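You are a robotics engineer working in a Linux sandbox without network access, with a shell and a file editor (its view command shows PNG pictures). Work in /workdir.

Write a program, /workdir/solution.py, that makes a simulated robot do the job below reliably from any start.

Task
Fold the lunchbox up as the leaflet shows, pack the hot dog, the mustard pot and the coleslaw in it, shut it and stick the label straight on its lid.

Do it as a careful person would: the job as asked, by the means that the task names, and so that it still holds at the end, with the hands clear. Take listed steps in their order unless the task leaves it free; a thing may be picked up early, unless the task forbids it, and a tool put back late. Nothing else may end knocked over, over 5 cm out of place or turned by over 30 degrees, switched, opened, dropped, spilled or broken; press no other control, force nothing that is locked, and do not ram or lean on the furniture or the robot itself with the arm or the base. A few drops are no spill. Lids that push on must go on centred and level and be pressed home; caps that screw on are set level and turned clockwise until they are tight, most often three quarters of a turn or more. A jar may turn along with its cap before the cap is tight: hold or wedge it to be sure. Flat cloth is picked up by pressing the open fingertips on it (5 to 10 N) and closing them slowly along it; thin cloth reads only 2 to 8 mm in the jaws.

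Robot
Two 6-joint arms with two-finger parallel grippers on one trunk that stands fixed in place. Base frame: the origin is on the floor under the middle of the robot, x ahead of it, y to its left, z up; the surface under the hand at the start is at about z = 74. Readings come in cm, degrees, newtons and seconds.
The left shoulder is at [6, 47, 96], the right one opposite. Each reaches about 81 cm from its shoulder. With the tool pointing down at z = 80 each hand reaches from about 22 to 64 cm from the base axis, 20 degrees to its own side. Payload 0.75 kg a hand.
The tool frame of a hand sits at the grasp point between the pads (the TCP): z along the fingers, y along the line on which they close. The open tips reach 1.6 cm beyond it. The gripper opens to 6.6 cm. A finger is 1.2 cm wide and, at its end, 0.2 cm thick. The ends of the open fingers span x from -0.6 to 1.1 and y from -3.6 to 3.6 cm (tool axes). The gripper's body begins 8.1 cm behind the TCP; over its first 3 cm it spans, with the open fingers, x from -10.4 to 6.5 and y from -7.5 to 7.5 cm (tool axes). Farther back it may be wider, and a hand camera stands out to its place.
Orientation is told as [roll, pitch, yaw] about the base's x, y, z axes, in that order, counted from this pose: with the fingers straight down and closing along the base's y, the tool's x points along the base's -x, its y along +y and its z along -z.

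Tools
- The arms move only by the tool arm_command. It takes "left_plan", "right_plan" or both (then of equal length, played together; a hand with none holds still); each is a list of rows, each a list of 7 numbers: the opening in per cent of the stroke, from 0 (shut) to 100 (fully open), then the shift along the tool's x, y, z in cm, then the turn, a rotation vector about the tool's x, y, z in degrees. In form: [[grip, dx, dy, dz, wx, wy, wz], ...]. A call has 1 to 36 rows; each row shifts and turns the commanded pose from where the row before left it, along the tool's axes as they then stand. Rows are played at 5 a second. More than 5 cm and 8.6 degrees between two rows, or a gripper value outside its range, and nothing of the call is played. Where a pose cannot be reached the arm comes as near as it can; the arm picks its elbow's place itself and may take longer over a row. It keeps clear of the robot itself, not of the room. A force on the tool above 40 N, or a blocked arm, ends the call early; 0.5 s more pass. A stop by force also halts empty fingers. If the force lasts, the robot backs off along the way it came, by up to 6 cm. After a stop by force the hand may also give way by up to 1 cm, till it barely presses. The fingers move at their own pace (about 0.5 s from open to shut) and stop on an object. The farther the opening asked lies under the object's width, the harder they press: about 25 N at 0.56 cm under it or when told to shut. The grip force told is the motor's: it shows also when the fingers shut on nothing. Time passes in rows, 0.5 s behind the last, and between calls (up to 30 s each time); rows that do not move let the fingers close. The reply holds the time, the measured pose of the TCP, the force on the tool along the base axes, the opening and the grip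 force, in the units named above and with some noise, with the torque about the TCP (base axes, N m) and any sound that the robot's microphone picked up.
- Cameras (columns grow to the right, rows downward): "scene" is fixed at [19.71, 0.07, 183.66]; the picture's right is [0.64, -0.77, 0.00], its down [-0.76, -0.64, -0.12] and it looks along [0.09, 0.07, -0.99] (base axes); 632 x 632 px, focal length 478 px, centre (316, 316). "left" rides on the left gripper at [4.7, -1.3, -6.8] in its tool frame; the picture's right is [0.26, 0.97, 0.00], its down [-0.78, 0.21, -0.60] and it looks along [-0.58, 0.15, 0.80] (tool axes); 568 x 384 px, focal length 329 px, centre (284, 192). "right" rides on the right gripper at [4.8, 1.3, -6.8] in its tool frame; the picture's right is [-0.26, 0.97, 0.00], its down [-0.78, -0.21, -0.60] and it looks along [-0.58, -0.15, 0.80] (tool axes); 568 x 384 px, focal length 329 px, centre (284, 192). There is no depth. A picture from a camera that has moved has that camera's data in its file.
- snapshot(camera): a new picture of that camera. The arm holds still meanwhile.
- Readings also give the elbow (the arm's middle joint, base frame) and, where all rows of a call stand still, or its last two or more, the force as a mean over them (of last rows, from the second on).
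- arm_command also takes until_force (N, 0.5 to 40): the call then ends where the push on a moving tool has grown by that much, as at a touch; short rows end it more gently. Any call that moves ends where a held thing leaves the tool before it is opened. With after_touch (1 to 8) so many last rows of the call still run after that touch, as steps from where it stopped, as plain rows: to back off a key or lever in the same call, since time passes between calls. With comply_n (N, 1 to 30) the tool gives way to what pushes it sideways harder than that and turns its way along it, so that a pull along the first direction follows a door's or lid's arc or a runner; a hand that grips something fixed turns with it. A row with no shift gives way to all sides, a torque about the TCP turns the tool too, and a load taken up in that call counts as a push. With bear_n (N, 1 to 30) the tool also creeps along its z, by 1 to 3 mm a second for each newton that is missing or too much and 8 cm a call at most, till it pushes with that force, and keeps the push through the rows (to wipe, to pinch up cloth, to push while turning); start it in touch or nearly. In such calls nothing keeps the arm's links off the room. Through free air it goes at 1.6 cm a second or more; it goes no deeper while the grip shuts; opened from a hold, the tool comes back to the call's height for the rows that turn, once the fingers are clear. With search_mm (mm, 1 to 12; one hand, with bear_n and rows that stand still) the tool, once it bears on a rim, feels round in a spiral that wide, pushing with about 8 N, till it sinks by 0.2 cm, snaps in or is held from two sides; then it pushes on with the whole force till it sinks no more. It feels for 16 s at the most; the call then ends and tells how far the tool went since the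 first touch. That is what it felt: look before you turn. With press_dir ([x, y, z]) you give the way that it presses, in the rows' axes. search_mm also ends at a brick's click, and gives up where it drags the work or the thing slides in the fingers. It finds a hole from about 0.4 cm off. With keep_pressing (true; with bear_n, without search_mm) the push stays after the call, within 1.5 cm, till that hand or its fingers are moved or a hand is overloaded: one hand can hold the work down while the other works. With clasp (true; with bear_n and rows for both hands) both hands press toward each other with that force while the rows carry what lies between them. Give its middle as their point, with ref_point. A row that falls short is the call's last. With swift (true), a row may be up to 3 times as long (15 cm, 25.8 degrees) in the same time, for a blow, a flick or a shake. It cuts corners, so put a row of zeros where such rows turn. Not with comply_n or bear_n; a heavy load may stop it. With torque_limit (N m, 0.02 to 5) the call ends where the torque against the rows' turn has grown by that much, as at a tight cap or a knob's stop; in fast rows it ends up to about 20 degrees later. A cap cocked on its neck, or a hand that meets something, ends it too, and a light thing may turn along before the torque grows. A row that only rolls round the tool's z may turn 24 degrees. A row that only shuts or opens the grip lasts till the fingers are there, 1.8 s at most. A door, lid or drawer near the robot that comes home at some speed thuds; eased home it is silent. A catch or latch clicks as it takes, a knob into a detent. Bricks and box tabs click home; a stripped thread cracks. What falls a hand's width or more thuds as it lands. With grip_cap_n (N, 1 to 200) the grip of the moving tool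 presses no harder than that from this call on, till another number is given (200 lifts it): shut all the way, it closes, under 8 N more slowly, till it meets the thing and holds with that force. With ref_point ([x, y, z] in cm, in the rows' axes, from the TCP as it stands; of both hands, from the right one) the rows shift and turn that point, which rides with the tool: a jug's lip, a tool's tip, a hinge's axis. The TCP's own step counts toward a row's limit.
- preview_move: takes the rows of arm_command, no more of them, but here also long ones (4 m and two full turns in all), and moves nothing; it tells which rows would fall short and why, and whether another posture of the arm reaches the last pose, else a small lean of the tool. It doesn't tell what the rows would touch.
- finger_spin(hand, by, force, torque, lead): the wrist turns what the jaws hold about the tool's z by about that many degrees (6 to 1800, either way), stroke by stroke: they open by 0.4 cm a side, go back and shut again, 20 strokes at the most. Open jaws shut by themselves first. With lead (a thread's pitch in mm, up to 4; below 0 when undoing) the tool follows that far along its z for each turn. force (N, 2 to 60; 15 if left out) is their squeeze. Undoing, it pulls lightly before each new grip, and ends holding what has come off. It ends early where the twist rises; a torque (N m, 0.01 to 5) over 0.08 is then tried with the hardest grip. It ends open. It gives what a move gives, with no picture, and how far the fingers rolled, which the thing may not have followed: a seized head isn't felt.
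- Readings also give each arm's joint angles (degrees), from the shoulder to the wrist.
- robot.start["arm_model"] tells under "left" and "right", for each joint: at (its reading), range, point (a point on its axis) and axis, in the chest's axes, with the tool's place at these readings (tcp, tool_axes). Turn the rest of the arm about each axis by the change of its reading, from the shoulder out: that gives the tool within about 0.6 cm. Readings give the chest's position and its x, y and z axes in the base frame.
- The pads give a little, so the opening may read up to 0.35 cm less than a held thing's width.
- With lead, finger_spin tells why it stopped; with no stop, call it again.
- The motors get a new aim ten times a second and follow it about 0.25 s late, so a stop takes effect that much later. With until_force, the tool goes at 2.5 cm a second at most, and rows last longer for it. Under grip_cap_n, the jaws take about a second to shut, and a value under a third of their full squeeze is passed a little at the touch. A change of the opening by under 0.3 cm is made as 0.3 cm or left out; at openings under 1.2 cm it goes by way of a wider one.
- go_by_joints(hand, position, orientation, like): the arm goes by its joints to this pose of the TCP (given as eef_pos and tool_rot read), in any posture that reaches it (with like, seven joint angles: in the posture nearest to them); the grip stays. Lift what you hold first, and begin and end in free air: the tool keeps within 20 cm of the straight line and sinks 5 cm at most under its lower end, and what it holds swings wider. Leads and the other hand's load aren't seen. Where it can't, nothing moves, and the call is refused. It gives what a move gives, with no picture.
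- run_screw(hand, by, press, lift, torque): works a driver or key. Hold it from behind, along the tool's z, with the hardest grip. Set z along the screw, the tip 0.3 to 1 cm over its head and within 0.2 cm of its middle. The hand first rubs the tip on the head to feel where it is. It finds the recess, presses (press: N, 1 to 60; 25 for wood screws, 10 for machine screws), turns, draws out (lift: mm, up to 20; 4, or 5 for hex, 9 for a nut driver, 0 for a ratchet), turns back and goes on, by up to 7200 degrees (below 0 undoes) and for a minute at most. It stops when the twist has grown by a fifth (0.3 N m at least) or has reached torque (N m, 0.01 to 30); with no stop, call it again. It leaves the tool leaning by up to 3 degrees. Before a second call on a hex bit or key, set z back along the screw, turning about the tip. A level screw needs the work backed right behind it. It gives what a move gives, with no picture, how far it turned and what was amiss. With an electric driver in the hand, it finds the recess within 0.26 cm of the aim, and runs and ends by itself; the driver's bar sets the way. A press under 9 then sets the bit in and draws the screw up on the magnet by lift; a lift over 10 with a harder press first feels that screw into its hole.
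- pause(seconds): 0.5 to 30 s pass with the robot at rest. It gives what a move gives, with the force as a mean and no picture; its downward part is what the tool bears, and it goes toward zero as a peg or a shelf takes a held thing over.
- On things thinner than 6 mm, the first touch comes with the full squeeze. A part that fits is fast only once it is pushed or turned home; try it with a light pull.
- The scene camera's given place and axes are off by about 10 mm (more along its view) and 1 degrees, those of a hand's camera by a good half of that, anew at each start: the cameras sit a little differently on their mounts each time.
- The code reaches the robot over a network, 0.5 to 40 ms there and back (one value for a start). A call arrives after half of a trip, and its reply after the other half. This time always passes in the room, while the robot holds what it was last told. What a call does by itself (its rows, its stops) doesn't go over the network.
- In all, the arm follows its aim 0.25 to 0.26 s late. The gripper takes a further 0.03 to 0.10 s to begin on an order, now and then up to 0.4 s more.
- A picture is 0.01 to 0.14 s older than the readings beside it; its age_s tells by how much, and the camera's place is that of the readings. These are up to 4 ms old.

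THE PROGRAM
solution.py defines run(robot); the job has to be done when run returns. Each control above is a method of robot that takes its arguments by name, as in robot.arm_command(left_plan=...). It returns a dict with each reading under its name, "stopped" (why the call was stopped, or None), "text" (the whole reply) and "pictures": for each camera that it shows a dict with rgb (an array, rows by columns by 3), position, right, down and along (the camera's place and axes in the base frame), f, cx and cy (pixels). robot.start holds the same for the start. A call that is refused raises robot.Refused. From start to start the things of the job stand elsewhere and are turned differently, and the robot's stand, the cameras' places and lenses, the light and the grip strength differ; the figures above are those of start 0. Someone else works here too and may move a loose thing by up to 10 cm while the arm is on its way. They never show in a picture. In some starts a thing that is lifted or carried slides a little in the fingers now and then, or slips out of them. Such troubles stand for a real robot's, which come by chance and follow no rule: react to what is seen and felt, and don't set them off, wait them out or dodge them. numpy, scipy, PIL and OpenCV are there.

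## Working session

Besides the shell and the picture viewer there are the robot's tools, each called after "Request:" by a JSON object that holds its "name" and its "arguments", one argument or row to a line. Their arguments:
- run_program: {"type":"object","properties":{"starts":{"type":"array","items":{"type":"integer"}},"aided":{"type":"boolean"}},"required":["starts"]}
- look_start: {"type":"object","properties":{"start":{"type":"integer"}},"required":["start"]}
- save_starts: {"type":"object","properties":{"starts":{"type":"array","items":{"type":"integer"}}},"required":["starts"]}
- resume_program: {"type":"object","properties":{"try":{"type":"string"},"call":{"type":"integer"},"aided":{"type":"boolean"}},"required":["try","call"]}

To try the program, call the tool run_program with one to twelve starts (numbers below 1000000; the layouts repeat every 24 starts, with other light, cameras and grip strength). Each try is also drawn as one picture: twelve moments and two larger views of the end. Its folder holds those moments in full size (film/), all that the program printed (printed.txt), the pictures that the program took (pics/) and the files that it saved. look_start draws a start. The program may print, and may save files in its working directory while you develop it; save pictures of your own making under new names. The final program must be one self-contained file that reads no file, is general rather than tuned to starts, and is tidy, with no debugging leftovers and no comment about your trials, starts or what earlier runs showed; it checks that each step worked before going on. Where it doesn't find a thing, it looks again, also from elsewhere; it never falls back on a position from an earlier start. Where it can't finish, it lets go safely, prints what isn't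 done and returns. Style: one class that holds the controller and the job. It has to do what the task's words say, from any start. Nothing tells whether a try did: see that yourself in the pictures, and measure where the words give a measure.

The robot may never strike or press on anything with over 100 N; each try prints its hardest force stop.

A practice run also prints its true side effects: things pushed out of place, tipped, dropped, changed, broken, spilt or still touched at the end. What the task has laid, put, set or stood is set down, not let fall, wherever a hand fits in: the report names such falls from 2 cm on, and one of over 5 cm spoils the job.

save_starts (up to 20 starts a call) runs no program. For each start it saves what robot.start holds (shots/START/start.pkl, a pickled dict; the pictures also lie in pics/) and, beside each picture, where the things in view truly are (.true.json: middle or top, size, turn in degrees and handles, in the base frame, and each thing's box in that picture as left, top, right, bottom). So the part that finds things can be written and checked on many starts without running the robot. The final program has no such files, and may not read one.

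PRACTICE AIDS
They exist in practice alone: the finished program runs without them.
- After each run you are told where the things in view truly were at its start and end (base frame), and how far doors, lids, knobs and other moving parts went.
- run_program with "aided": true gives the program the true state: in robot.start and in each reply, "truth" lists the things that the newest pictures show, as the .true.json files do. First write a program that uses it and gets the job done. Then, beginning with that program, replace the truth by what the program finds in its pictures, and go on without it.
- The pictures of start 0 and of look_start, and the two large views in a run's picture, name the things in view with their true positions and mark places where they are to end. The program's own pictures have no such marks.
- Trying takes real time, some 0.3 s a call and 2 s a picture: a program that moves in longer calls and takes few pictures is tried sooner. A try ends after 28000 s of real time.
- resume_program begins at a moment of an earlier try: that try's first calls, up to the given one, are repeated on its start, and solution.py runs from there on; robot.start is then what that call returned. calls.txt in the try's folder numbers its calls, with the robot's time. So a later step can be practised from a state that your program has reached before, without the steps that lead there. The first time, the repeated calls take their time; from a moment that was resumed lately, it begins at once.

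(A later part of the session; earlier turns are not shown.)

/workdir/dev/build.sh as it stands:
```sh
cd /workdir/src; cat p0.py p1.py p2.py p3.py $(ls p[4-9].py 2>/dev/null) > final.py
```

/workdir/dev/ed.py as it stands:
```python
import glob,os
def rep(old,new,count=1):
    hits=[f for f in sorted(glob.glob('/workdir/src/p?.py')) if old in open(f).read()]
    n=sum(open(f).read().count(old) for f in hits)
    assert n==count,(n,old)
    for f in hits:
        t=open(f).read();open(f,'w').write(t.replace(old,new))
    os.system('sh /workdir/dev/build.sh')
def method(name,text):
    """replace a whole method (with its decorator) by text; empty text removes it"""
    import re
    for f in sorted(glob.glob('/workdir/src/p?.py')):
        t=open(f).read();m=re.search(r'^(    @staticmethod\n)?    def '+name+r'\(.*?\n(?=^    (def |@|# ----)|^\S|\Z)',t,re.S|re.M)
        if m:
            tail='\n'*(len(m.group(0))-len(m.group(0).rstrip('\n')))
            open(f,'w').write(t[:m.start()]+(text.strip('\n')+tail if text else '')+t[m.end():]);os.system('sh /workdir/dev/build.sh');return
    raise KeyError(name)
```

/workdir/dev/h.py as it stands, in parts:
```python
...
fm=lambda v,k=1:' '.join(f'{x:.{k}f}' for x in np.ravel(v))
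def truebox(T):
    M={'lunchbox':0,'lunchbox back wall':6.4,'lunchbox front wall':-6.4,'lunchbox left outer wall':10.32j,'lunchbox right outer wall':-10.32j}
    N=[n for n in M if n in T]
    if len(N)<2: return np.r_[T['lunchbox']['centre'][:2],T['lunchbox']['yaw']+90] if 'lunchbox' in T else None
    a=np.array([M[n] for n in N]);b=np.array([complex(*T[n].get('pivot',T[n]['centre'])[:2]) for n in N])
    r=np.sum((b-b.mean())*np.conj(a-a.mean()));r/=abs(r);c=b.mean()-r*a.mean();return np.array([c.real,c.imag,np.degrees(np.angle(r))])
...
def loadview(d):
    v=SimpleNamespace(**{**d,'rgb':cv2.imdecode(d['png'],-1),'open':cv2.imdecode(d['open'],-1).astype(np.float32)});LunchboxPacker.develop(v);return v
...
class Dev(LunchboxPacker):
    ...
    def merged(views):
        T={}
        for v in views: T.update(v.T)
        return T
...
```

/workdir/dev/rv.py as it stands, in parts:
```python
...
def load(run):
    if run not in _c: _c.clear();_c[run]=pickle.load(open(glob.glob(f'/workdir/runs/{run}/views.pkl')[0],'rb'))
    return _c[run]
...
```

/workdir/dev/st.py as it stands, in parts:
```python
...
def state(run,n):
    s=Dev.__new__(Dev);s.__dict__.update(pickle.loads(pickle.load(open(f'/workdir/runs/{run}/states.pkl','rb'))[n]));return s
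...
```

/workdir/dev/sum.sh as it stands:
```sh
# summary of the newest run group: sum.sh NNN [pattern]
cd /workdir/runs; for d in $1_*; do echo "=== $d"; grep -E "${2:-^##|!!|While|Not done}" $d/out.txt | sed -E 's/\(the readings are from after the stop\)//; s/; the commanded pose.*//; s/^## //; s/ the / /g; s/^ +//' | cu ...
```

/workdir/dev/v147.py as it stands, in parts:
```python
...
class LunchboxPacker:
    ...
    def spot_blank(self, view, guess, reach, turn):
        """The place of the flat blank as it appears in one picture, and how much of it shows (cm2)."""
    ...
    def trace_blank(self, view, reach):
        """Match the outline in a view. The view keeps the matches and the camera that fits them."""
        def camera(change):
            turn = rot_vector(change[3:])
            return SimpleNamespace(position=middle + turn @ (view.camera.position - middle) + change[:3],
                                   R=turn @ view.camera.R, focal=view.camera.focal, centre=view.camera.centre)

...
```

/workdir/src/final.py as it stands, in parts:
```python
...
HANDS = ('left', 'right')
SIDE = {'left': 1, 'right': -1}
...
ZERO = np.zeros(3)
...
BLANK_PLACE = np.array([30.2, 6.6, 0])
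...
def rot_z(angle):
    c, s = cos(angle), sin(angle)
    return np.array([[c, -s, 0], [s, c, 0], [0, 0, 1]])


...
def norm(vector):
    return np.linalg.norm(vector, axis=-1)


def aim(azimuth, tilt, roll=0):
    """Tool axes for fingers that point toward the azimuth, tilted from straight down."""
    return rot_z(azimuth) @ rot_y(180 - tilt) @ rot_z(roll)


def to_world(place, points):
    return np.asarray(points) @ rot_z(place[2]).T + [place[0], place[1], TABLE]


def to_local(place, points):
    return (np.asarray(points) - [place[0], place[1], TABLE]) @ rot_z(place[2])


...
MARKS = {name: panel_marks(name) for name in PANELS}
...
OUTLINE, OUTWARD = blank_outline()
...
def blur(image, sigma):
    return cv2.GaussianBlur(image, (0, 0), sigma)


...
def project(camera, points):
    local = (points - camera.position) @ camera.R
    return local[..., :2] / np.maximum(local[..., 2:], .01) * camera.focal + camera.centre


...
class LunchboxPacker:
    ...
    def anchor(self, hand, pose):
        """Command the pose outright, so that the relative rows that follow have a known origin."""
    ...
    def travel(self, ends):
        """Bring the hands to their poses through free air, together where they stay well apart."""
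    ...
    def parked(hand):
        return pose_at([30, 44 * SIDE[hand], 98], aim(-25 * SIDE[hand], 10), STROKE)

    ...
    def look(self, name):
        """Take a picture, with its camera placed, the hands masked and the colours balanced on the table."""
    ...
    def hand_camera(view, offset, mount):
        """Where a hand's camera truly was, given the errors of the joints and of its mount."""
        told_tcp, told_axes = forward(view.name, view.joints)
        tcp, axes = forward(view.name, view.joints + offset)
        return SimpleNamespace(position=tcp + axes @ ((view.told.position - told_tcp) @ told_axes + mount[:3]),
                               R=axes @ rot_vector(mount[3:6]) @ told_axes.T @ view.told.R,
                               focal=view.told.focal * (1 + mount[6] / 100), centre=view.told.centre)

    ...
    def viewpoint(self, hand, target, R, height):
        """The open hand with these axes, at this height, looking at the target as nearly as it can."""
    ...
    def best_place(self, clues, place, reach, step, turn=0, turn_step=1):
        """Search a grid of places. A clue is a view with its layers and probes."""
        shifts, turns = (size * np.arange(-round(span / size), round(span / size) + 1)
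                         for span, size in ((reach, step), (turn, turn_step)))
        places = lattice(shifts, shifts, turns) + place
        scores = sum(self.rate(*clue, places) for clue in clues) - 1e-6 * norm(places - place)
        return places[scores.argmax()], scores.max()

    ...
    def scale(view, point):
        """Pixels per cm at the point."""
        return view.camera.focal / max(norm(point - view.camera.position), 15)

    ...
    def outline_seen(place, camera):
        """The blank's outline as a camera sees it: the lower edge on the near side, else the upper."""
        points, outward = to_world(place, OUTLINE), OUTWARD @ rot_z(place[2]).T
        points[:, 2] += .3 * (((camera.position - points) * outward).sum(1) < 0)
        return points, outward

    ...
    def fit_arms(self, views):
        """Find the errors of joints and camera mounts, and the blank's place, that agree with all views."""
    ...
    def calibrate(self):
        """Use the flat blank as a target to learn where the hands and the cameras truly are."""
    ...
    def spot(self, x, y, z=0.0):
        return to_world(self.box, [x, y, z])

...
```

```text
truly, at the start (base frame, cm): lunchbox middle [29.8, 9.7, 74.1], turned -56.0 degrees; hot dog middle [26.7, 40.1, 75.8], turned -116.0 degrees; lunchbox inside top [30.1, 9.9, 74.3], turned -56.0 degrees; mustard pot middle [48.3, 29.7, 75.6], turned -90.0 degrees; coleslaw middle [44.7, 42.7, 75.7], turned 111.0 degrees; label middle [27.6, -27.0, 81.5], turned -103.0 degrees; lunchbox right front ear middle [29.2, -6.2, 74.1], turned to -0.0 degrees (shut 90.0, open 0.0); lunchbox right outer wall middle [37.4, -1.5, 74.1], turned to -0.0 degrees (shut 90.0, open 0.0); lunchbox front wall middle [21.9, 4.3, 74.1], turned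 to 0.0 degrees (shut 90.0, open 0.0); lunchbox right wall top middle [39.3, -4.3, 74.1], turned to -0.0 degrees (shut 90.0, open 0.0); lunchbox right inner wall middle [41.3, -7.2, 74.2], turned to -0.0 degrees (shut 90.0, open 0.0); lunchbox right back ear middle [44.8, 4.4, 74.2], turned to 0.0 degrees (shut 90.0, open 0.0); lunchbox back wall middle [37.7, 15.1, 74.1], turned to 0.0 degrees (shut 90.0, open 0.0); lunchbox left outer wall middle [22.2, 20.9, 74.1], turned to 0.0 degrees (shut 90.0, open 0.0); label feeder middle [30.1, -27.5, 77.7], turned -103.0 degrees; lunchbox left lid wing middle [39.1, 30.0, 74.1], turned to 0.0 degrees (shut 90.0, open 0.0)
truly, at the end (base frame, cm): label middle [37.1, 4.6, 80.4], turned -89.0 degrees; label feeder middle [30.0, -27.5, 77.7], turned -103.0 degrees; thumb nut middle [25.0, -54.5, 74.8], turned 180.0 degrees; pink runner stone middle [35.0, -56.0, 74.9], turned -90.0 degrees; crank arm middle [43.1, -60.7, 76.8], turned -90.0 degrees; grey bed stone middle [35.0, -65.0, 74.9], turned -90.0 degrees; lunchbox left wall top middle [38.0, 16.5, 80.5], turned to 82.7 degrees (shut 90.0, open 0.0); mill bridge middle [48.5, -61.5, 76.4], turned -90.0 degrees; parts rest middle [46.5, -61.5, 74.8], turned -90.0 degrees; lunchbox left outer wall middle [38.0, 16.9, 77.3], turned to 89.6 degrees (shut 90.0, open 0.0); lunchbox left inner wall middle [38.0, 16.1, 77.4], turned to 96.6 degrees (shut 90.0, open 0.0); lunchbox left lid wing middle [38.1, 15.6, 77.9], turned to 92.4 degrees (shut 90.0, open 0.0); lunchbox lid middle [38.2, 6.5, 80.2], turned to 91.5 degrees (shut 90.0, open 0.0); lunchbox front wall middle [31.7, 6.4, 77.3], turned to 89.4 degrees (shut 90.0, open 0.0); lunchbox tuck flap middle [32.0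, 6.4, 77.2], turned to 88.1 degrees (shut 90.0, open 0.0)
truly, parts that move: lunchbox right front ear turns from 90 (shut) to 0 (open) degrees: -0 at the start, -27.8 to 152 on the way, 89.6 at the end; lunchbox right outer wall turns from 90 (shut) to 0 (open) degrees: -0 at the start, -0 to 90.4 on the way, 89.6 at the end; lunchbox front wall turns from 90 (shut) to 0 (open) degrees: 0 at the start, 0 to 147.8 on the way, 89.4 at the end; lunchbox right wall top turns from 90 (shut) to 0 (open) degrees: -0 at the start, -0 to 99.5 on the way, 89.7 at the end; lunchbox right inner wall turns from 90 (shut) to 0 (open) degrees: -0 at the start, -0 to 109.9 on the way, 89.7 at the end; lunchbox right back ear turns from 90 (shut) to 0 (open) degrees: 0 at the start, -52.8 to 148.5 on the way, 89.6 at the end; lunchbox back wall turns from 90 (shut) to 0 (open) degrees: 0 at the start, 0 to 154.3 on the way, 90.6 at the end; lunchbox left outer wall turns from 90 (shut) to 0 (open) degrees: 0 at the start, 0 to 90 on the way, 89.6 at the end

start 113: the program ran to its end; ended at 930 s after 501 calls; force stops 0; side effects: none; picture: runs/147_start113/film.png
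truly, at the start (base frame, cm): lunchbox middle [33.1, 7.6, 74.2], turned -115.0 degrees; hot dog middle [35.4, 35.6, 75.9], turned 152.0 degrees; lunchbox inside top [33.4, 7.5, 74.3], turned -115.0 degrees; mustard pot middle [60.4, 29.5, 75.3], turned -81.0 degrees; coleslaw middle [50.0, 45.8, 75.7], turned -71.0 degrees; label middle [43.9, -35.9, 81.5], turned -54.0 degrees; lunchbox right back ear middle [36.2, -8.0, 74.2], turned to -0.0 degrees (shut 90.0, open 0.0); lunchbox right outer wall middle [27.4, -4.6, 74.2], turned to -0.0 degrees (shut 90.0, open 0.0); lunchbox right wall top middle [25.9, -7.8, 74.2], turned to -0.0 degrees (shut 90.0, open 0.0); lunchbox back wall middle [41.7, 3.6, 74.2], turned to -0.0 degrees (shut 90.0, open 0.0); lunchbox right lid wing middle [45.5, -10.9, 74.1], turned to 0.0 degrees (shut 90.0, open 0.0); lunchbox right inner wall middle [24.5, -10.9, 74.2], turned to -0.0 degrees (shut 90.0, open 0.0); lunchbox lid middle [50.2, -0.4, 74.2], turned to 0.0 degrees (shut 90.0, open 0.0); lunchbox right front ear middle [19.1, -0.1, 74.1], turned to 0.0 degrees (shut 90.0, open 0.0); lunchbox left inner wall middle [41.7, 26.1, 74.1], turned to -0.0 degrees (shut 90.0, open 0.0); lunchbox left wall top middle [40.2, 23.0, 74.2], turned to -0.0 degrees (shut 90.0, open 0.0)
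truly, at the end (base frame, cm): lunchbox middle [38.2, 5.9, 74.1], turned -91.0 degrees; label middle [38.3, 3.8, 80.4], turned -90.0 degrees; pink runner stone middle [35.0, -56.0, 74.9], turned -90.0 degrees; label feeder middle [46.1, -34.3, 77.7], turned -54.0 degrees; crank arm middle [43.1, -60.7, 76.8], turned -90.0 degrees; grey bed stone middle [35.0, -65.0, 74.9], turned -90.0 degrees; mill bridge middle [48.5, -61.5, 76.4], turned -90.0 degrees; parts rest middle [46.5, -61.5, 74.8], turned -90.0 degrees; lunchbox left wall top middle [38.3, 15.9, 80.5], turned to 82.1 degrees (shut 90.0, open 0.0); lunchbox left outer wall middle [38.3, 16.3, 77.3], turned to 89.6 degrees (shut 90.0, open 0.0); lunchbox left inner wall middle [38.3, 15.5, 77.4], turned to 97.2 degrees (shut 90.0, open 0.0); lunchbox left lid wing middle [38.4, 15.0, 77.9], turned to 91.6 degrees (shut 90.0, open 0.0); lunchbox lid middle [38.3, 5.9, 80.2], turned to 91.4 degrees (shut 90.0, open 0.0); lunchbox front wall middle [31.8, 6.0, 77.3], turned to 89.3 degrees (shut 90.0, open 0.0); lunchbox tuck flap middle [32.1, 6.0, 77.2], turned to 88.1 degrees (shut 90.0, open 0.0)
truly, parts that move: lunchbox right back ear turns from 90 (shut) to 0 (open) degrees: -0 at the start, -51.4 to 150.8 on the way, 89.6 at the end; lunchbox right outer wall turns from 90 (shut) to 0 (open) degrees: -0 at the start, -0 to 90.4 on the way, 89.6 at the end; lunchbox right wall top turns from 90 (shut) to 0 (open) degrees: -0 at the start, -0 to 99.4 on the way, 88.5 at the end; lunchbox back wall turns from 90 (shut) to 0 (open) degrees: -0 at the start, -0.1 to 153.9 on the way, 90.7 at the end; lunchbox right lid wing turns from 90 (shut) to 0 (open) degrees: 0 at the start, -14.7 to 154.7 on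 the way, 91.2 at the end; lunchbox right inner wall turns from 90 (shut) to 0 (open) degrees: -0 at the start, -0.1 to 110.2 on the way, 90.9 at the end; lunchbox lid turns from 90 (shut) to 0 (open) degrees: 0 at the start, -5.9 to 91.5 on the way, 91.4 at the end; lunchbox right front ear turns from 90 (shut) to 0 (open) degrees: 0 at the start, -22.4 to 144.7 on the way, 89.6 at the end

start 115: the program ran to its end; ended at 959 s after 523 calls; force stops 0; side effects: none; picture: runs/147_start115/film.png
truly, at the start (base frame, cm): lunchbox middle [28.5, 17.0, 74.1], turned -67.0 degrees; hot dog middle [29.3, 40.2, 76.0], turned 140.0 degrees; lunchbox inside top [28.9, 17.1, 74.3], turned -67.0 degrees; mustard pot middle [60.1, 35.8, 75.3], turned -110.0 degrees; coleslaw middle [50.6, 43.1, 75.7], turned -101.0 degrees; label middle [42.9, -35.5, 81.5], turned -61.0 degrees; lunchbox right front ear middle [24.9, 1.4, 74.1], turned to -0.0 degrees (shut 90.0, open 0.0); lunchbox right wall top middle [35.2, 1.4, 74.1], turned to 0.0 degrees (shut 90.0, open 0.0); lunchbox right outer wall middle [33.8, 4.6, 74.1], turned to 0.0 degrees (shut 90.0, open 0.0); lunchbox right inner wall middle [36.5, -1.8, 74.1], turned to 0.0 degrees (shut 90.0, open 0.0); lunchbox right back ear middle [42.2, 8.9, 74.1], turned to 0.0 degrees (shut 90.0, open 0.0); lunchbox front wall middle [19.8, 13.2, 74.1], turned to 0.0 degrees (shut 90.0, open 0.0); lunchbox back wall middle [37.3, 20.7, 74.1], turned to -0.0 degrees (shut 90.0, open 0.0); lunchbox left back ear middle [32.1, 32.5, 74.1], turned to -0.0 degrees (shut 90.0, open 0.0); lunchbox left lid wing middle [41.5, 35.1, 74.1], turned to 0.0 degrees (shut 90.0, open 0.0); lunchbox right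 lid wing middle [50.6, 13.9, 74.1], turned to 0.0 degrees (shut 90.0, open 0.0)
truly, at the end (base frame, cm): label middle [39.0, 4.9, 80.4], turned -88.0 degrees; label feeder middle [45.2, -34.2, 77.7], turned -61.0 degrees; thumb nut middle [25.0, -54.5, 74.8], turned -180.0 degrees; pink runner stone middle [35.0, -56.0, 74.9], turned -90.0 degrees; thumb nut middle [25.0, -60.5, 74.8], turned -180.0 degrees; crank arm middle [43.1, -60.7, 76.8], turned -90.0 degrees; grey bed stone middle [35.0, -65.0, 74.9], turned -90.0 degrees; mill bridge middle [48.5, -61.5, 76.4], turned -90.0 degrees; catch cup middle [26.0, -68.0, 76.7], turned -90.0 degrees; parts rest middle [46.5, -61.5, 74.8], turned -90.0 degrees; lunchbox left wall top middle [38.6, 16.6, 80.5], turned to 81.7 degrees (shut 90.0, open 0.0); lunchbox left outer wall middle [38.6, 17.0, 77.3], turned to 89.6 degrees (shut 90.0, open 0.0); lunchbox left inner wall middle [38.6, 16.2, 77.4], turned to 97.6 degrees (shut 90.0, open 0.0); lunchbox left lid wing middle [38.6, 15.6, 77.9], turned to 94.4 degrees (shut 90.0, open 0.0); lunchbox lid middle [38.8, 6.6, 80.2], turned to 91.5 degrees (shut 90.0, open 0.0); lunchbox front wall middle [32.2, 6.5, 77.3], turned to 89.3 degrees (shut 90.0, open 0.0)
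truly, parts that move: lunchbox right front ear turns from 90 (shut) to 0 (open) degrees: -0 at the start, -22.9 to 146.4 on the way, 89.6 at the end; lunchbox right wall top turns from 90 (shut) to 0 (open) degrees: 0 at the start, 0 to 98.4 on the way, 87.6 at the end; lunchbox right outer wall turns from 90 (shut) to 0 (open) degrees: 0 at the start, 0 to 90.4 on the way, 89.6 at the end; lunchbox right inner wall turns from 90 (shut) to 0 (open) degrees: 0 at the start, 0 to 108.7 on the way, 91.7 at the end; lunchbox right back ear turns from 90 (shut) to 0 (open) degrees: 0 at the start, -49.4 to 149.9 on the way, 89.6 at the end; lunchbox front wall turns from 90 (shut) to 0 (open) degrees: 0 at the start, 0 to 146.2 on the way, 89.3 at the end; lunchbox back wall turns from 90 (shut) to 0 (open) degrees: -0 at the start, -0 to 153.4 on the way, 90.6 at the end; lunchbox left back ear turns from 90 (shut) to 0 (open) degrees: -0 at the start, -49.4 to 150.5 on the way, 89.6 at the end
```

```bash
cd /workdir; tail -5 /tmp/dry3.txt | cut -c1-200; sh dev/sum.sh 147 'While|Not done|force|CRASH|## end|packed' | cut -c1-220
```

```text
lay_label:1840/r/body/stand x5 6:-0.1 15:0.5 29:0.5 41:0.8
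lay_label:1843/r/body/stand x7 6:-0.2 15:0.2 29:0.4 40:0.6
calibrate>travel:601/l/roll x2 9:2.2 33:2.2
fold_back:1305/r/body/feeder x4 9:-0.5 33:-0.4 15:0.1 39:0.6
fold_back:1310/r/body/feeder x4 33:-0.6 9:-0.5 15:0.1 39:0.6
=== 147_start103
The lunchbox is packed and labelled.;end [496] 908s real 1070s;
=== 147_start104
The lunchbox is packed and labelled.;end [515] 929s real 1144s;
=== 147_start105
While trying to find blank: pictures of blank do not agree;The lunchbox is packed and labelled.;end [527] 958s real 1140s;
=== 147_start106
!! stopped in row 1 (left hand): force on tool passed its limit at 40 N ;While trying to raise back wall: stopped in row 1 (left hand): force on tool passed its limit at 40 N ;The lunchbox is packed and labelled.;end [53
=== 147_start108
The lunchbox is packed and labelled.;end [494] 908s real 1105s;
=== 147_start111
The lunchbox is packed and labelled.;end [515] 957s real 1135s;
=== 147_start113
The lunchbox is packed and labelled.;end [501] 930s real 1104s;
=== 147_start115
The lunchbox is packed and labelled.;end [523] 959s real 1162s;
=== 147_start90
The lunchbox is packed and labelled.;end [503] 931s real 1129s;
=== 147_start96
The lunchbox is packed and labelled.;end [493] 908s real 1067s;
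=== 147_start98
The lunchbox is packed and labelled.;end [515] 915s real 1118s;
=== 147_start99
While trying to find blank: right camera did not find blank;While trying to find blank: right camera did not find blank;end [40] 58s real 54s;
```

```bash
cd /workdir; sed -n 1,205p src/p2.py
```

```text
    # ---- Pictures

    def look(self, name):
        """Take a picture, with its camera placed, the hands masked and the colours balanced on the table."""
        picture = self.call('snapshot', camera=name)['pictures'][name]
        axes = Rotation.from_matrix(np.stack([picture[key] for key in ('right', 'down', 'along')], 1)).as_matrix()
        view = SimpleNamespace(name=name, rgb=np.asarray(picture['rgb']), camera=SimpleNamespace(
            position=np.array(picture['position'], float), R=axes, focal=picture['f'],
            centre=np.array([picture['cx'], picture['cy']]) - .5))
        if name in HANDS:
            view.joints, view.told = self.joints(name), view.camera
            view.camera = self.hand_camera(view, self.offset[name], self.mount[name])
        elif self.scene_camera:
            view.camera = self.scene_camera
        view.open = np.ones(view.rgb.shape[:2], np.float32)
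        for hand in HANDS:
            for part in np.split(hand_points(hand, self.measured(hand)), HAND_SHAPE[hand][2])[:2 if hand == name else None]:
                part = part[(part - view.camera.position) @ view.camera.R[:, 2] > 1]
                if len(part) > 2:
                    cv2.fillConvexPoly(view.open, cv2.convexHull(project(view.camera, part).astype(np.int32)), 0)
        self.develop(view)
        return view

    @staticmethod
    def hand_camera(view, offset, mount):
        """Where a hand's camera truly was, given the errors of the joints and of its mount."""
        told_tcp, told_axes = forward(view.name, view.joints)
        tcp, axes = forward(view.name, view.joints + offset)
        return SimpleNamespace(position=tcp + axes @ ((view.told.position - told_tcp) @ told_axes + mount[:3]),
                               R=axes @ rot_vector(mount[3:6]) @ told_axes.T @ view.told.R,
                               focal=view.told.focal * (1 + mount[6] / 100), centre=view.told.centre)

    @staticmethod
    def develop(view):
        """Add balanced colours, and a map that is 1 on card, -1 on the table and 0 on anything dark."""
        camera, colours = view.camera, blur(view.rgb.astype(np.float32), .7)
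        pixels = np.dstack(np.meshgrid(np.arange(colours.shape[1]), np.arange(colours.shape[0])))
        rays = np.dstack([(pixels - camera.centre) / camera.focal, np.ones(colours.shape[:2])]) @ camera.R.T
        ground = camera.position + rays * (TABLE - camera.position[2]) / np.minimum(rays[..., 2:], -1e-3)
        view.bench = (ground[..., 0] > 8) & (ground[..., 0] < 64) & (abs(ground[..., 1] - 3) < 50)
        table = colours[view.bench][::7] if view.bench.mean() > .03 else colours.reshape(-1, 3)[::7]
        white = np.median(table[table.sum(1) >= .93 * np.percentile(table.sum(1), 97)], axis=0)
        view.colours = colours / np.maximum(white, 60).astype(np.float32)
        view.light = view.colours.mean(2) + .015
        view.warm = (view.colours[..., 0] - view.colours[..., 2]) / (3 * view.light)
        card = ramp(view.warm - .05 * ramp(view.light, .5, .3), .05, .08)
        view.card = (card - (1 - card) * ramp(view.light, .45, .6)) * view.open

    def viewpoint(self, hand, target, R, height):
        """The open hand with these axes, at this height, looking at the target as nearly as it can."""
        gaze, camera = R @ GAZE[hand], R @ (CAMERA[hand] - TIP)
        point = target - gaze * (target[2] - TABLE - height - camera[2]) / gaze[2] - camera
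        point[0] = np.clip(point[0], 24, 54)
        for share in np.linspace(0, 1, 21):
            pose = pose_at(point + ([34, 24 * SIDE[hand], point[2]] - point) * share, R, STROKE)
            if self.room(hand, pose, []) > 0 and self.solve(hand, pose)[2] > 40:
                break
        return pose

    def lookout(self, hand, target, azimuth, tilt, height):
        """The handiest pose from which the camera looks at the target in the given direction."""
        blocks = self.surroundings() + self.card_blocks()
        neighbour = cKDTree(hand_points(OTHER[hand], self.goal[OTHER[hand]]))
        straighten = Rotation.align_vectors([UP, [0, 1, 0]], [GAZE[hand], [0, 1, 0]], [100, 1])[0].as_matrix()

        def merit(pose):
            room = self.room(hand, pose, blocks)
            if room < -50:
                return -1e6
            room = min(room, neighbour.query(hand_points(hand, pose))[0].min() - 2)
            miss = norm(np.cross(target - pose.p, pose.R @ GAZE[hand]))
            effort = abs(self.solve(hand, pose) - self.wanted[hand]).max() + .3 * abs(self.solve(hand, pose)[5])
            return 100 * min(room, 3) - 15 * miss - effort

        return max((self.viewpoint(hand, target, aim(azimuth, tilt, spin) @ straighten, height + extra)
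                    for spin in (0, -45, 45, -90, 90, -135, 135) for extra in (0, 7)),
                   key=lambda pose: merit(pose) - 6 * pose.p[2])

    @staticmethod
    def rate(view, layers, probes, places):
        """For each place of a thing, the weighted sum of the picture's layers at the thing's probes."""
        points, layer, weights = probes
        camera, height, width = view.camera, *layers.shape[1:]
        scores = np.zeros(len(places))
        for yaw in np.unique(places[:, 2]):
            chosen = places[:, 2] == yaw
            origins = (np.c_[places[chosen, :2], np.full(chosen.sum(), TABLE)] - camera.position) @ camera.R
            x, y, z = (origins.T[:, :, None].astype(np.float32)
                       + (points @ rot_z(yaw).T @ camera.R).T[:, None].astype(np.float32))
            zoom = np.float32(camera.focal) / np.maximum(z, .01)
            columns = np.rint(x * zoom + np.float32(camera.centre[0])).astype(np.int32)
            rows = np.rint(y * zoom + np.float32(camera.centre[1])).astype(np.int32)
            inside = (columns >= 0) & (columns < width) & (rows >= 0) & (rows < height)
            scores[chosen] = (layers.take(((layer * height + rows) * width + columns) * inside) * inside) @ weights
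        return scores

    def best_place(self, clues, place, reach, step, turn=0, turn_step=1):
        """Search a grid of places. A clue is a view with its layers and probes."""
        shifts, turns = (size * np.arange(-round(span / size), round(span / size) + 1)
                         for span, size in ((reach, step), (turn, turn_step)))
        places = lattice(shifts, shifts, turns) + place
        scores = sum(self.rate(*clue, places) for clue in clues) - 1e-6 * norm(places - place)
        return places[scores.argmax()], scores.max()

    @staticmethod
    def scale(view, point):
        """Pixels per cm at the point."""
        return view.camera.focal / max(norm(point - view.camera.position), 15)

    # ---- Calibration on the flat blank

    def spot_blank(self, view, guess, reach, turn):
        """The place of the flat blank as it appears in one picture, and how much of it shows (cm2)."""
        points = np.vstack([marks.face for marks in MARKS.values()] + [(OUTLINE + 1.2 * OUTWARD)[::3]])
        weights = np.concatenate([np.full(len(marks.face), marks.area) for marks in MARKS.values()])
        weights = np.r_[weights, np.full(len(points) - len(weights), -3.0)]
        layers = blur(view.card * view.bench, .5 * self.scale(view, to_world(guess, ZERO)))[None]
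        place, _ = self.best_place([(view, layers, (points[::2], 0, weights[::2]))], guess, reach, 2, turn, 6)
        return self.best_place([(view, layers, (points, 0, weights))], place, 2, .5, 6, 1.5)

    @staticmethod
    def outline_seen(place, camera):
        """The blank's outline as a camera sees it: the lower edge on the near side, else the upper."""
        points, outward = to_world(place, OUTLINE), OUTWARD @ rot_z(place[2]).T
        points[:, 2] += .3 * (((camera.position - points) * outward).sum(1) < 0)
        return points, outward

    def outline_matches(self, view, camera, place, reach):
        """Find the step from card to table within some pixels of each point of the outline."""
        points, outward = self.outline_seen(place, camera)
        pixels = project(camera, points)
        normals = (project(camera, points + .1 * np.cross(UP, outward)) - pixels)[:, ::-1] * [1, -1]
        side = np.sign((normals * (project(camera, points + .1 * outward) - pixels)).sum(1))
        normals *= (side / (norm(normals) + 1e-9))[:, None]
        steps = np.arange(-reach - 5, reach + 5.1, .5)
        warm, light = (sample(image, pixels[:, None] + normals[:, None] * steps[:, None])
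                       for image in (view.warm, view.light))
        drop = (warm[:, :-8] - warm[:, 8:])[:, 6:-6]
        clean = ((minimum_filter1d(light, 21, axis=1)[:, 10:-10] > .24) & (light[:, :-20] > .38)
                 & (light[:, 20:] > .85 * light[:, :-20]))
        score = (drop + (warm[:, :-4] - warm[:, 4:])[:, 8:-8]) * clean
        index, peak = np.arange(len(points)), np.clip(score.argmax(1), 1, score.shape[1] - 2)
        good = (drop[index, peak] > .045) & clean[index, peak - 1] & clean[index, peak + 1]
        before, top, after = (score[index, peak + k] for k in (-1, 0, 1))
        found = steps[10 + peak] + .5 * np.clip(.5 * (before - after) / np.minimum(before - 2 * top + after, -1e-6),
                                                -1, 1)
        return index[good], (pixels + normals * found[:, None])[good], normals[good]

    def trace_blank(self, view, reach):
        """Match the outline in a view. The view keeps the matches and the camera that fits them."""
        def camera(change):
            turn = rot_vector(change[3:])
            return SimpleNamespace(position=middle + turn @ (view.camera.position - middle) + change[:3],
                                   R=turn @ view.camera.R, focal=view.camera.focal, centre=view.camera.centre)

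        def misfit(change):
            return np.r_[((project(camera(change), points) - pixels) * normals).sum(1), .18 * noise * change]

        view.place, _ = self.spot_blank(view, self.box, reach, 6)
        middle, change = to_world(view.place, ZERO), np.zeros(6)
        scale = self.scale(view, middle)
        for span, noise in ((round(1.8 * scale), .4 * scale), (round(scale), .2 * scale), (5, 1), (3, .5)):
            index, pixels, normals = self.outline_matches(view, camera(change), view.place, span)
            if len(index) < 30:
                return False
            points = self.outline_seen(view.place, view.camera)[0][index]
            fit = least_squares(misfit, change, loss='cauchy', f_scale=noise)
            change = fit.x
        good = abs(fit.fun[:-6]) < 1
        view.matches, view.fitted = (index[good], pixels[good], normals[good]), camera(change)
        return good.sum() >= 50 and good.mean() > .65

    def fit_arms(self, views):
        """Find the errors of joints and camera mounts, and the blank's place, that agree with all views."""
        spread = np.tile([.7, .5, .6, 2.5, 1.5, 2.5, .5, .5, .5, .5, .5, .3, .4], 2)
        outlines = [to_local(self.box, self.outline_seen(self.box, view.camera)[0][view.matches[0]]) for view in views]

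        def misfit(values):
            parts = [values[:26] / spread]
            for view, outline in zip(views, outlines):
                own = values[13 * HANDS.index(view.name):]
                pixels = project(self.hand_camera(view, own[:6], own[6:13]), to_world(self.box + values[26:], outline))
                parts.append(.4 * ((pixels - view.matches[1]) * view.matches[2]).sum(1))
            return np.concatenate(parts)

        fit = least_squares(misfit, np.zeros(29))
        if np.std(fit.fun[26:]) > 1:
            raise RuntimeError('the pictures of the blank do not agree')
        self.box = self.box + fit.x[26:]
        for hand, own in zip(HANDS, fit.x[:26].reshape(2, 13)):
            self.offset[hand], self.mount[hand] = own[:6], own[6:]

    def calibrate(self):
        """Use the flat blank as a target to learn where the hands and the cameras truly are."""
        for hand in HANDS:
            self.anchor(hand, self.parked(hand))
        self.box, shown = self.spot_blank(self.look('scene'), np.array([32.0, 8, 0]), 30, 60)
        if shown < 500:
            for hand in HANDS:
                self.travel({hand: self.lookout(hand, np.array([38, 8, TABLE]), -70 * SIDE[hand], 30, 28)})
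                self.box, shown = max((self.box, shown), self.spot_blank(self.look(hand), np.array([32.0, 8, 0]), 30, 60),
                                      key=lambda found: found[1])
        views = []
        for hand in ('right', 'left'):
            side = SIDE[hand]
```

```bash
cd /workdir; cat runs/147_start99/out.txt | cut -c1-150; cat dev/pv.py dev/st.py; ls runs/147_start99/pics | grep png | tr '\n' ' '
```

```text
## [0] 0s find the blank
  [4] 7.8 calibrate:817>travel:601 R(-2.0 -13.2 24.2) e(1 1 2) F(-6 -12 -5) g6.61
  [6] 11.3 calibrate:817>travel:601 R(6.3 -20.1 16.8) e(-1 0 -2) F(9 10 -2) g6.61
  [8] 12.9 calibrate:817>travel:601 R(11.4 -14.5 12.9) e(-1 -2 -1) F(-11 -10 -1) g6.61
  [10] 16.2 calibrate:817>travel:601 R(3.5 -12.1 13.0) e(-0 1 0) F(-11 -17 -1) g6.61
  [12] 19.3 calibrate:817>travel:601 R(0.7 -10.2 16.8) e(-0 -0 -2) F(9 11 -1) g6.61
  [14] 21.5 calibrate:817>travel:601 R(-6.1 0.1 22.0) e(-3 1 -0) F(-4 -18 -4) g6.61
  [16] 26.8 calibrate:822>travel:601 R(-5.6 -53.3 24.2) e(0 -1 2) F(8 2 3) g6.61
While trying to find the blank: the right camera did not find the blank
## [16] 27s take stock
  [17] 27.5 <genexpr>:1913>take_stock:1896>let_go:1892>travel:601 L(3.5 34.4 24.0) e(-1 1 -0) F(3 0 -0) g6.61
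  [19] 29.0 <genexpr>:1913>take_stock:1896>let_go:1892>travel:601 R(-5.6 -53.3 24.2) e(-1 -1 2) F(7 1 2) g6.61
## [20] 30s find the blank
  [24] 35.4 calibrate:817>travel:601 R(-1.8 -13.4 24.1) e(2 -2 1) F(-7 -12 -4) g6.61
  [26] 39.0 calibrate:817>travel:601 R(6.5 -20.2 16.8) e(0 -1 -2) F(7 8 -1) g6.61
  [28] 40.7 calibrate:817>travel:601 R(11.6 -14.4 13.0) e(1 -1 -0) F(-11 -11 -0) g6.61
  [30] 44.2 calibrate:817>travel:601 R(3.6 -12.2 13.1) e(1 1 1) F(-10 -18 -1) g6.61
  [32] 47.2 calibrate:817>travel:601 R(0.6 -10.3 16.8) e(-0 -1 -2) F(9 11 -2) g6.61
  [34] 49.4 calibrate:817>travel:601 R(-5.9 -0.1 21.9) e(-1 -1 -1) F(-4 -18 -5) g6.61
  [36] 54.7 calibrate:822>travel:601 R(-5.6 -53.1 24.1) e(0 1 1) F(8 1 4) g6.61
While trying to find the blank: the right camera did not find the blank
## [36] 55s take stock
  [37] 55.4 <genexpr>:1913>take_stock:1896>let_go:1892>travel:601 L(3.5 34.4 24.1) e(-1 1 1) F(2 -1 -0) g6.61
  [39] 56.9 <genexpr>:1913>take_stock:1896>let_go:1892>travel:601 R(-5.7 -53.2 24.0) e(-1 1 -0) F(8 2 3) g6.61
## [40] 58s find the blank
## end [40] 58s real 54s
import sys
from util import *
import numpy as np,cv2
r=sys.argv[1];ims=[]
for n in sys.argv[2:]:
    f=glob.glob(f'/workdir/runs/{r}/pics/{int(n):03d}_*.png')[0];im=np.array(Image.open(f).convert('RGB'))
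    im=np.ascontiguousarray(cv2.resize(im[120:408,100:526],(568,384)) if 'scene' in f else im[::-1,::-1]);cv2.putText(im,n,(4,24),0,.9,(0,200,0),2);ims.append(im)
M=grid(ims,int(np.ceil(len(ims)**.5)));k=min(1,(.8e6/M.shape[0]/M.shape[1])**.5);save('a',cv2.resize(M,None,fx=k,fy=k,interpolation=cv2.INTER_AREA))
from h import *
def state(run,n):
    s=Dev.__new__(Dev);s.__dict__.update(pickle.loads(pickle.load(open(f'/workdir/runs/{run}/states.pkl','rb'))[n]));return s
def picview(run,n):
    f=glob.glob(f'/workdir/runs/{run}/pics/{n:03d}_*.png')[0];im=np.array(Image.open(f).convert('RGB'));p=json.load(open(f[:-3]+'json'))
    v=SimpleNamespace(rgb=im,open=np.ones(im.shape[:2],np.float32),name=f[:-4].split('_')[-1],camera=SimpleNamespace(position=np.array(p['position']),R=np.array([p['right'],p['down'],p['along']]).T,focal=p['f'],centre=np.array([p['cx'],p['cy']])));LunchboxPacker.develop(v);return v
000_left.png 000_right.png 000_scene.png 003_scene.png 005_right.png 008_right.png 010_right.png 012_right.png 015_right.png 017_right.png 026_scene.png 028_right.png 031_right.png 033_right.png 036_right.png 038_right.png 041_right.png 
```

```bash
cd /workdir; sed -n 205,240p src/p2.py; cd dev; python3 pv.py 147_start99 3 5 8 10 12 15 17
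```

```text
            side = SIDE[hand]
            for azimuth, tilt, roll, height in ((60, 5, 0, 24), (50, 30, -85, 17), (100, 15, -25, 13),
                                                (75, -8, 20, 13), (100, 30, 95, 17), (45, 15, 60, 22)):
                self.travel({hand: self.viewpoint(hand, self.spot(9, 3 * side), aim(-side * azimuth, tilt, -side * roll),
                                                  height)})
                view = self.look(hand)
                if self.trace_blank(view, 8):
                    views.append(view)
            self.travel({hand: self.parked(hand)})
            if sum(view.name == hand for view in views) < 4:
                raise RuntimeError(f'the {hand} camera did not find the blank')
        self.fit_arms(views)
        view = self.look('scene')
        if self.trace_blank(view, 8):
            view.fitted.position = to_world(self.box, to_local(view.place, view.fitted.position))
            view.fitted.R = rot_z(self.box[2] - view.place[2]) @ view.fitted.R
            self.scene_camera = view.fitted
        self.done.add('calibrated')

    # ---- Seeing the box

    @staticmethod
    def edge_maps(view):
        """Edges on and around card in eight directions, and where the picture is not hidden by the robot."""
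        known = 1 - grow(cv2.morphologyEx(1 - abs(view.card), cv2.MORPH_OPEN, np.ones((5, 5), np.uint8)), 3)
        near = known * grow(ramp(view.card, 0, 1), 3)
        slopes = [np.gradient(blur(image, .7)) for image in (np.log(view.light + .06), 2.5 * view.warm)]
        across = [np.sqrt(sum((dx * np.float32(cos(22.5 * k)) + dy * np.float32(sin(22.5 * k))) ** 2
                              for dy, dx in slopes)) for k in range(8)]
        strength = [np.maximum(across[(k + 4) % 8] - 1.5 * across[k] - .006, 0) for k in range(8)]
        return [edge / (edge + .03) * near for edge in strength], known

    def box_layers(self, view, width):
        """The edge maps, widened to so many cm and negative where there is no edge, and the card map."""
        if not hasattr(view, 'edges'):
            view.edges, view.known = self.edge_maps(view)
```

View /workdir/v/a.png

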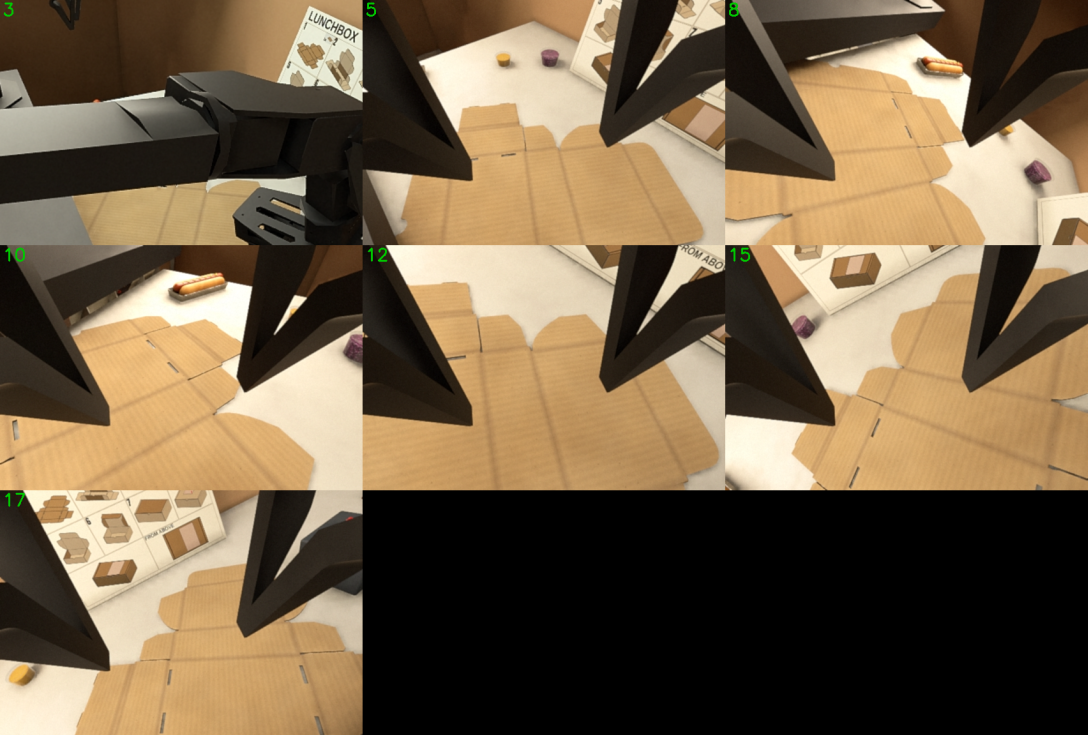

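```bash
cd /workdir/dev; cat > t8.py <<'EOF'
from st import *
import sys
for run,n in(('147_start99',16),('147_start105',None)):
    S=pickle.load(open(f'/workdir/runs/{run}/states.pkl','rb'));n=sorted(S)[1];s=state(run,n);V,_=pickle.load(open(f'/workdir/runs/{run}/views.pkl','rb'))
    print(run,n,s.box)
    for k in sorted(V):
        if k>n: break
        v=loadview(V[k])
        if v.name=='scene': print(k,'scene',s.spot_blank(v,np.array([32.,8,0]),30,60),truebox(v.T),v.camera.position);continue
        ok=s.trace_blank(v,8);p,sh=s.spot_blank(v,np.array([32.,8,0]),30,60)
        print(k,v.name,ok,fm(v.place),len(v.matches[0]) if hasattr(v,'matches') else None,'wide',fm(p),round(sh), fm(v.fitted.position-v.camera.position) if ok else '')
EOF
python3 t8.py
```

```text
147_start99 16 [30.   9.5  6. ]
3 scene (array([30. ,  9.5,  6. ]), np.float64(843.6274041912494)) [ 28.32   5.25 -33.41] [  7.32 -65.04 134.31]
5 right False 29.0 2.5 -6.0 None wide 26.5 7.0 -37.5 892 
7 right False 27.5 3.5 -6.0 14 wide 28.5 8.0 -37.5 855 
9 right False 26.0 6.0 -6.0 36 wide 27.5 9.5 -40.5 736 
11 right False 22.5 -0.5 -1.5 15 wide 27.5 6.5 -36.0 605 
13 right False 25.5 2.0 -6.0 21 wide 28.5 7.5 -37.5 713 
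15 right False 22.0 1.5 -6.0 20 wide 26.0 6.0 -34.5 828 
147_start105 29 [ 28.5  26.  -16.5]
3 scene (array([ 28.5,  26. , -16.5]), np.float64(1273.7034118313184)) [ 26.6   25.81 -16.86] [-27.82 -64.89 228.6 ]
5 right True 26.5 30.5 -16.5 158 wide 26.5 30.5 -16.5 868 -0.0 4.5 -0.5
7 right True 25.5 30.0 -7.5 172 wide 25.5 30.0 -7.5 1129 4.2 5.5 -0.7
9 right True 26.0 30.0 -19.5 177 wide 26.0 30.0 -18.0 1083 -2.0 2.8 -0.6
11 right True 26.0 29.0 -16.5 68 wide 26.0 29.0 -16.5 390 -0.5 2.9 -0.4
13 right True 33.0 29.5 -10.5 50 wide 30.0 28.0 -16.5 943 -0.4 2.8 2.1
15 right True 26.5 27.5 -15.0 102 wide 26.5 27.5 -15.0 427 1.1 2.0 -0.7
18 left True 27.0 26.5 -18.0 141 wide 27.0 26.5 -18.0 957 -0.1 0.9 0.4
20 left True 25.0 26.5 -18.0 164 wide 25.0 26.5 -18.0 1057 -1.3 1.6 0.3
22 left True 26.0 26.5 -18.0 131 wide 26.0 26.5 -18.0 857 -0.5 1.4 0.5
24 left True 27.5 26.0 -18.0 97 wide 27.5 27.0 -19.5 684 0.3 0.1 0.6
26 left True 26.5 26.0 -16.5 114 wide 26.5 26.0 -16.5 789 -0.3 0.0 0.9
28 left True 28.5 26.5 -18.0 134 wide 28.5 27.0 -18.0 935 1.6 0.3 0.8
```

```bash
cd /workdir/dev; python3 - <<'EOF'
from ed import *
method('spot_blank','''    def spot_blank(self, views, place, reach, turn):
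        """The place of the flat blank as it appears in the pictures."""
        points = np.vstack([marks.face for marks in MARKS.values()] + [(OUTLINE + 1.2 * OUTWARD)[::3]])
        weights = np.concatenate([np.full(len(marks.face), marks.area) for marks in MARKS.values()])
        weights = np.r_[weights, np.full(len(points) - len(weights), -3.0)]
        maps = [(view, blur(view.card * view.bench, .5 * self.scale(view, to_world(place, ZERO)))[None])
                for view in views]
        for every, grid in ((2, (reach, 2, turn, 6)), (1, (2, .5, 6, 1.5))):
            place, _ = self.best_place([(*card, (points[::every], 0, weights[::every])) for card in maps], place, *grid)
        return place
''')
rep('''    def trace_blank(self, view, reach):''','''    def trace_blank(self, view):''')
rep('''view.place, _ = self.spot_blank(view, self.box, reach, 6)''','''view.place = self.spot_blank([view], self.box, 6, 6)''')
method('fit_arms','''    def fit_arms(self, views):
        """Find the errors of joints and camera mounts, and the blank's place, that agree with most views."""
        def misfit(view, values):
            own = values[13 * HANDS.index(view.name):]
            points = to_world(self.box + values[26:], view.outline)
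            pixels = project(self.hand_camera(view, own[:6], own[6:13]), points)
            return .4 * ((pixels - view.matches[1]) * view.matches[2]).sum(1)

        spread = np.tile([.7, .5, .6, 2.5, 1.5, 2.5, .5, .5, .5, .5, .5, .3, .4], 2)
        for view in views:
            view.outline = to_local(self.box, self.outline_seen(self.box, view.camera)[0][view.matches[0]])
        while all(sum(view.name == hand for view in views) >= 4 for hand in HANDS):
            values = least_squares(lambda x: np.concatenate([x[:26] / spread, *(misfit(view, x) for view in views)]),
                                   np.zeros(29)).x
            errors = [np.sqrt(np.mean(misfit(view, values) ** 2)) for view in views]
            if max(errors) < 1.5:
                self.box = self.box + values[26:]
                for hand, own in zip(HANDS, values[:26].reshape(2, 13)):
                    self.offset[hand], self.mount[hand] = own[:6], own[6:]
                return
            del views[np.argmax(errors)]
        raise RuntimeError('too few pictures of the blank agree')
''')
method('calibrate','''    def calibrate(self):
        """Use the flat blank as a target to learn where the hands and the cameras truly are."""
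        for hand in HANDS:
            self.anchor(hand, self.parked(hand))
        overviews, views = [self.look('scene')], []
        self.box = self.spot_blank(overviews, BLANK_PLACE, 30, 60)
        for hand in ('right', 'left'):
            side = SIDE[hand]
            for azimuth, tilt, roll, height in ((60, 5, 0, 24), (50, 30, -85, 17), (100, 15, -25, 13),
                                                (75, -8, 20, 13), (100, 30, 95, 17), (45, 15, 60, 22)):
                R = aim(-side * azimuth, tilt, -side * roll)
                self.travel({hand: self.viewpoint(hand, self.spot(9, 3 * side), R, height)})
                views.append(self.look(hand))
                if height > 20:
                    overviews.append(views[-1])
                    self.box = self.spot_blank(overviews, self.box, 16, 60)
            self.travel({hand: self.parked(hand)})
        view = self.look('scene')
        if norm(self.spot_blank([view], self.box, 8, 0) - self.spot_blank(overviews[:1], self.box, 8, 0)) > 3.3:
            raise RuntimeError('the blank has moved')
        self.fit_arms(list(filter(self.trace_blank, views)))
        if self.trace_blank(view):
            view.fitted.position = to_world(self.box, to_local(view.place, view.fitted.position))
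            view.fitted.R = rot_z(self.box[2] - view.place[2]) @ view.fitted.R
            self.scene_camera = view.fitted
        self.done.add('calibrated')
''')
EOF
grep -n "spot_blank\|trace_blank" ../src/final.py; cat > t8.py <<'EOF'
from st import *
import sys,final
runs=[os.path.basename(os.path.dirname(f)) for p in sys.argv[1:] for f in sorted(glob.glob(f'/workdir/runs/{p}*/views.pkl'))]
ls=final.least_squares
for run in runs:
    S=pickle.load(open(f'/workdir/runs/{run}/states.pkl','rb'));V,_=pickle.load(open(f'/workdir/runs/{run}/views.pkl','rb'))
    K=sorted(V)
    if not K or K[0]>4: continue
    s=state(run,0);t=time.time();W=[loadview(V[k]) for k in K[:14]];tb=truebox(Dev.merged(W))
    ov=[W[0]];s.box=s.spot_blank(ov,BLANK_PLACE,30,60);o=f'{run} '+fm(s.box-tb,0)
    for k in(1,6,7,12):
        ov.append(W[k]);s.box=s.spot_blank(ov,s.box,16,60)
        if k in(1,12): o+=' > '+fm(s.box-tb,0)
    if W[13].name!='scene': print(o,[s.trace_blank(v) for v in W[1:7]]);continue
    o+=' mv '+fm(s.spot_blank([W[13]],s.box,8,0)-s.spot_blank([W[0]],s.box,8,0))
    views=list(filter(s.trace_blank,W[1:13]));n=len(views);b=s.box
    try: s.fit_arms(views)
    except RuntimeError as e: print(o,e);continue
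    E=[np.sqrt(np.mean((.4*((project(s.hand_camera(v,s.offset[v.name],s.mount[v.name]),to_world(s.box,v.outline))-v.matches[1])*v.matches[2]).sum(1))**2)) for v in views]
    print(o,'|',n,len(views),f'max {max(E):.2f} err',fm(s.box-tb),'scene',s.trace_blank(W[13]),f'{time.time()-t:.0f}s')
EOF
python3 t8.py 147_ 146_ 13
```

```text
721:    def spot_blank(self, views, place, reach, turn):
760:    def trace_blank(self, view):
770:        view.place = self.spot_blank([view], self.box, 6, 6)
812:        self.box = self.spot_blank(overviews, BLANK_PLACE, 30, 60)
822:                    self.box = self.spot_blank(overviews, self.box, 16, 60)
825:        if norm(self.spot_blank([view], self.box, 8, 0) - self.spot_blank(overviews[:1], self.box, 8, 0)) > 3.3:
827:        self.fit_arms(list(filter(self.trace_blank, views)))
828:        if self.trace_blank(view):
147_start103 -2 -2 1 > -2 -2 1 > 2 -1 5 mv 0.0 0.0 0.0 | 12 12 max 0.63 err -0.2 -0.0 0.2 scene True 2s
147_start104 0 -6 28 > -1 1 3 > -0 -0 3 [np.True_, np.True_, np.True_, np.True_, np.True_, np.True_]
147_start105 2 0 0 > 2 1 -1 > 2 1 -1 mv 0.0 0.0 0.0 | 12 12 max 0.41 err -0.6 -0.4 -0.5 scene True 2s
147_start106 2 2 -1 > 2 2 -1 > 2 2 -2 mv 0.0 0.0 0.0 | 9 9 max 1.23 err -1.0 0.3 0.3 scene True 2s
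147_start108 -2 -2 -0 > -2 -2 -0 > -1 -1 -2 mv 0.0 0.0 0.0 | 12 12 max 0.26 err -0.3 0.0 0.3 scene True 2s
147_start111 1 2 0 > 1 2 0 > 0 1 0 mv 0.0 0.0 0.0 | 12 12 max 0.50 err -0.7 -0.3 -0.3 scene True 2s
147_start113 2 -0 1 > 2 -0 1 > 0 -0 1 mv 0.0 0.0 0.0 | 12 12 max 0.24 err -0.2 -0.1 0.1 scene True 2s
147_start115 -0 2 -2 > 1 3 -1 > 1 2 -2 mv 0.0 0.0 0.0 | 11 10 max 0.41 err -1.0 -0.2 -0.4 scene True 2s
147_start90 -1 1 -0 > -1 0 1 > 0 2 -2 mv 0.0 0.0 0.0 | 12 12 max 0.24 err 0.4 -0.3 -0.7 scene True 2s
147_start96 2 1 -2 > 2 1 -2 > 2 1 -1 mv 0.0 0.0 0.0 | 12 12 max 0.22 err 0.1 0.1 -0.0 scene True 2s
147_start98 8 6 2 > 6 5 -17 > 2 1 -2 mv 0.0 0.5 -1.5 | 12 12 max 0.65 err -0.2 -0.0 0.0 scene True 2s
147_start99 2 4 39 > -1 1 -1 > -1 2 -3 [np.True_, np.True_, np.True_, np.True_, np.True_, np.True_]Traceback (most recent call last):
  File "/workdir/dev/t8.py", line 9, in <module>
    s=state(run,0);t=time.time();W=[loadview(V[k]) for k in K[:14]];tb=truebox(Dev.merged(W))
  File "/workdir/dev/st.py", line 3, in state
    s=Dev.__new__(Dev);s.__dict__.update(pickle.loads(pickle.load(open(f'/workdir/runs/{run}/states.pkl','rb'))[n]));return s
                                                      ~~~~~~~~~~~~~~~~~~~~~~~~~~~~~~~~~~~~~~~~~~~~~~~~~~~~~~~~~^^^
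KeyError: 0
```

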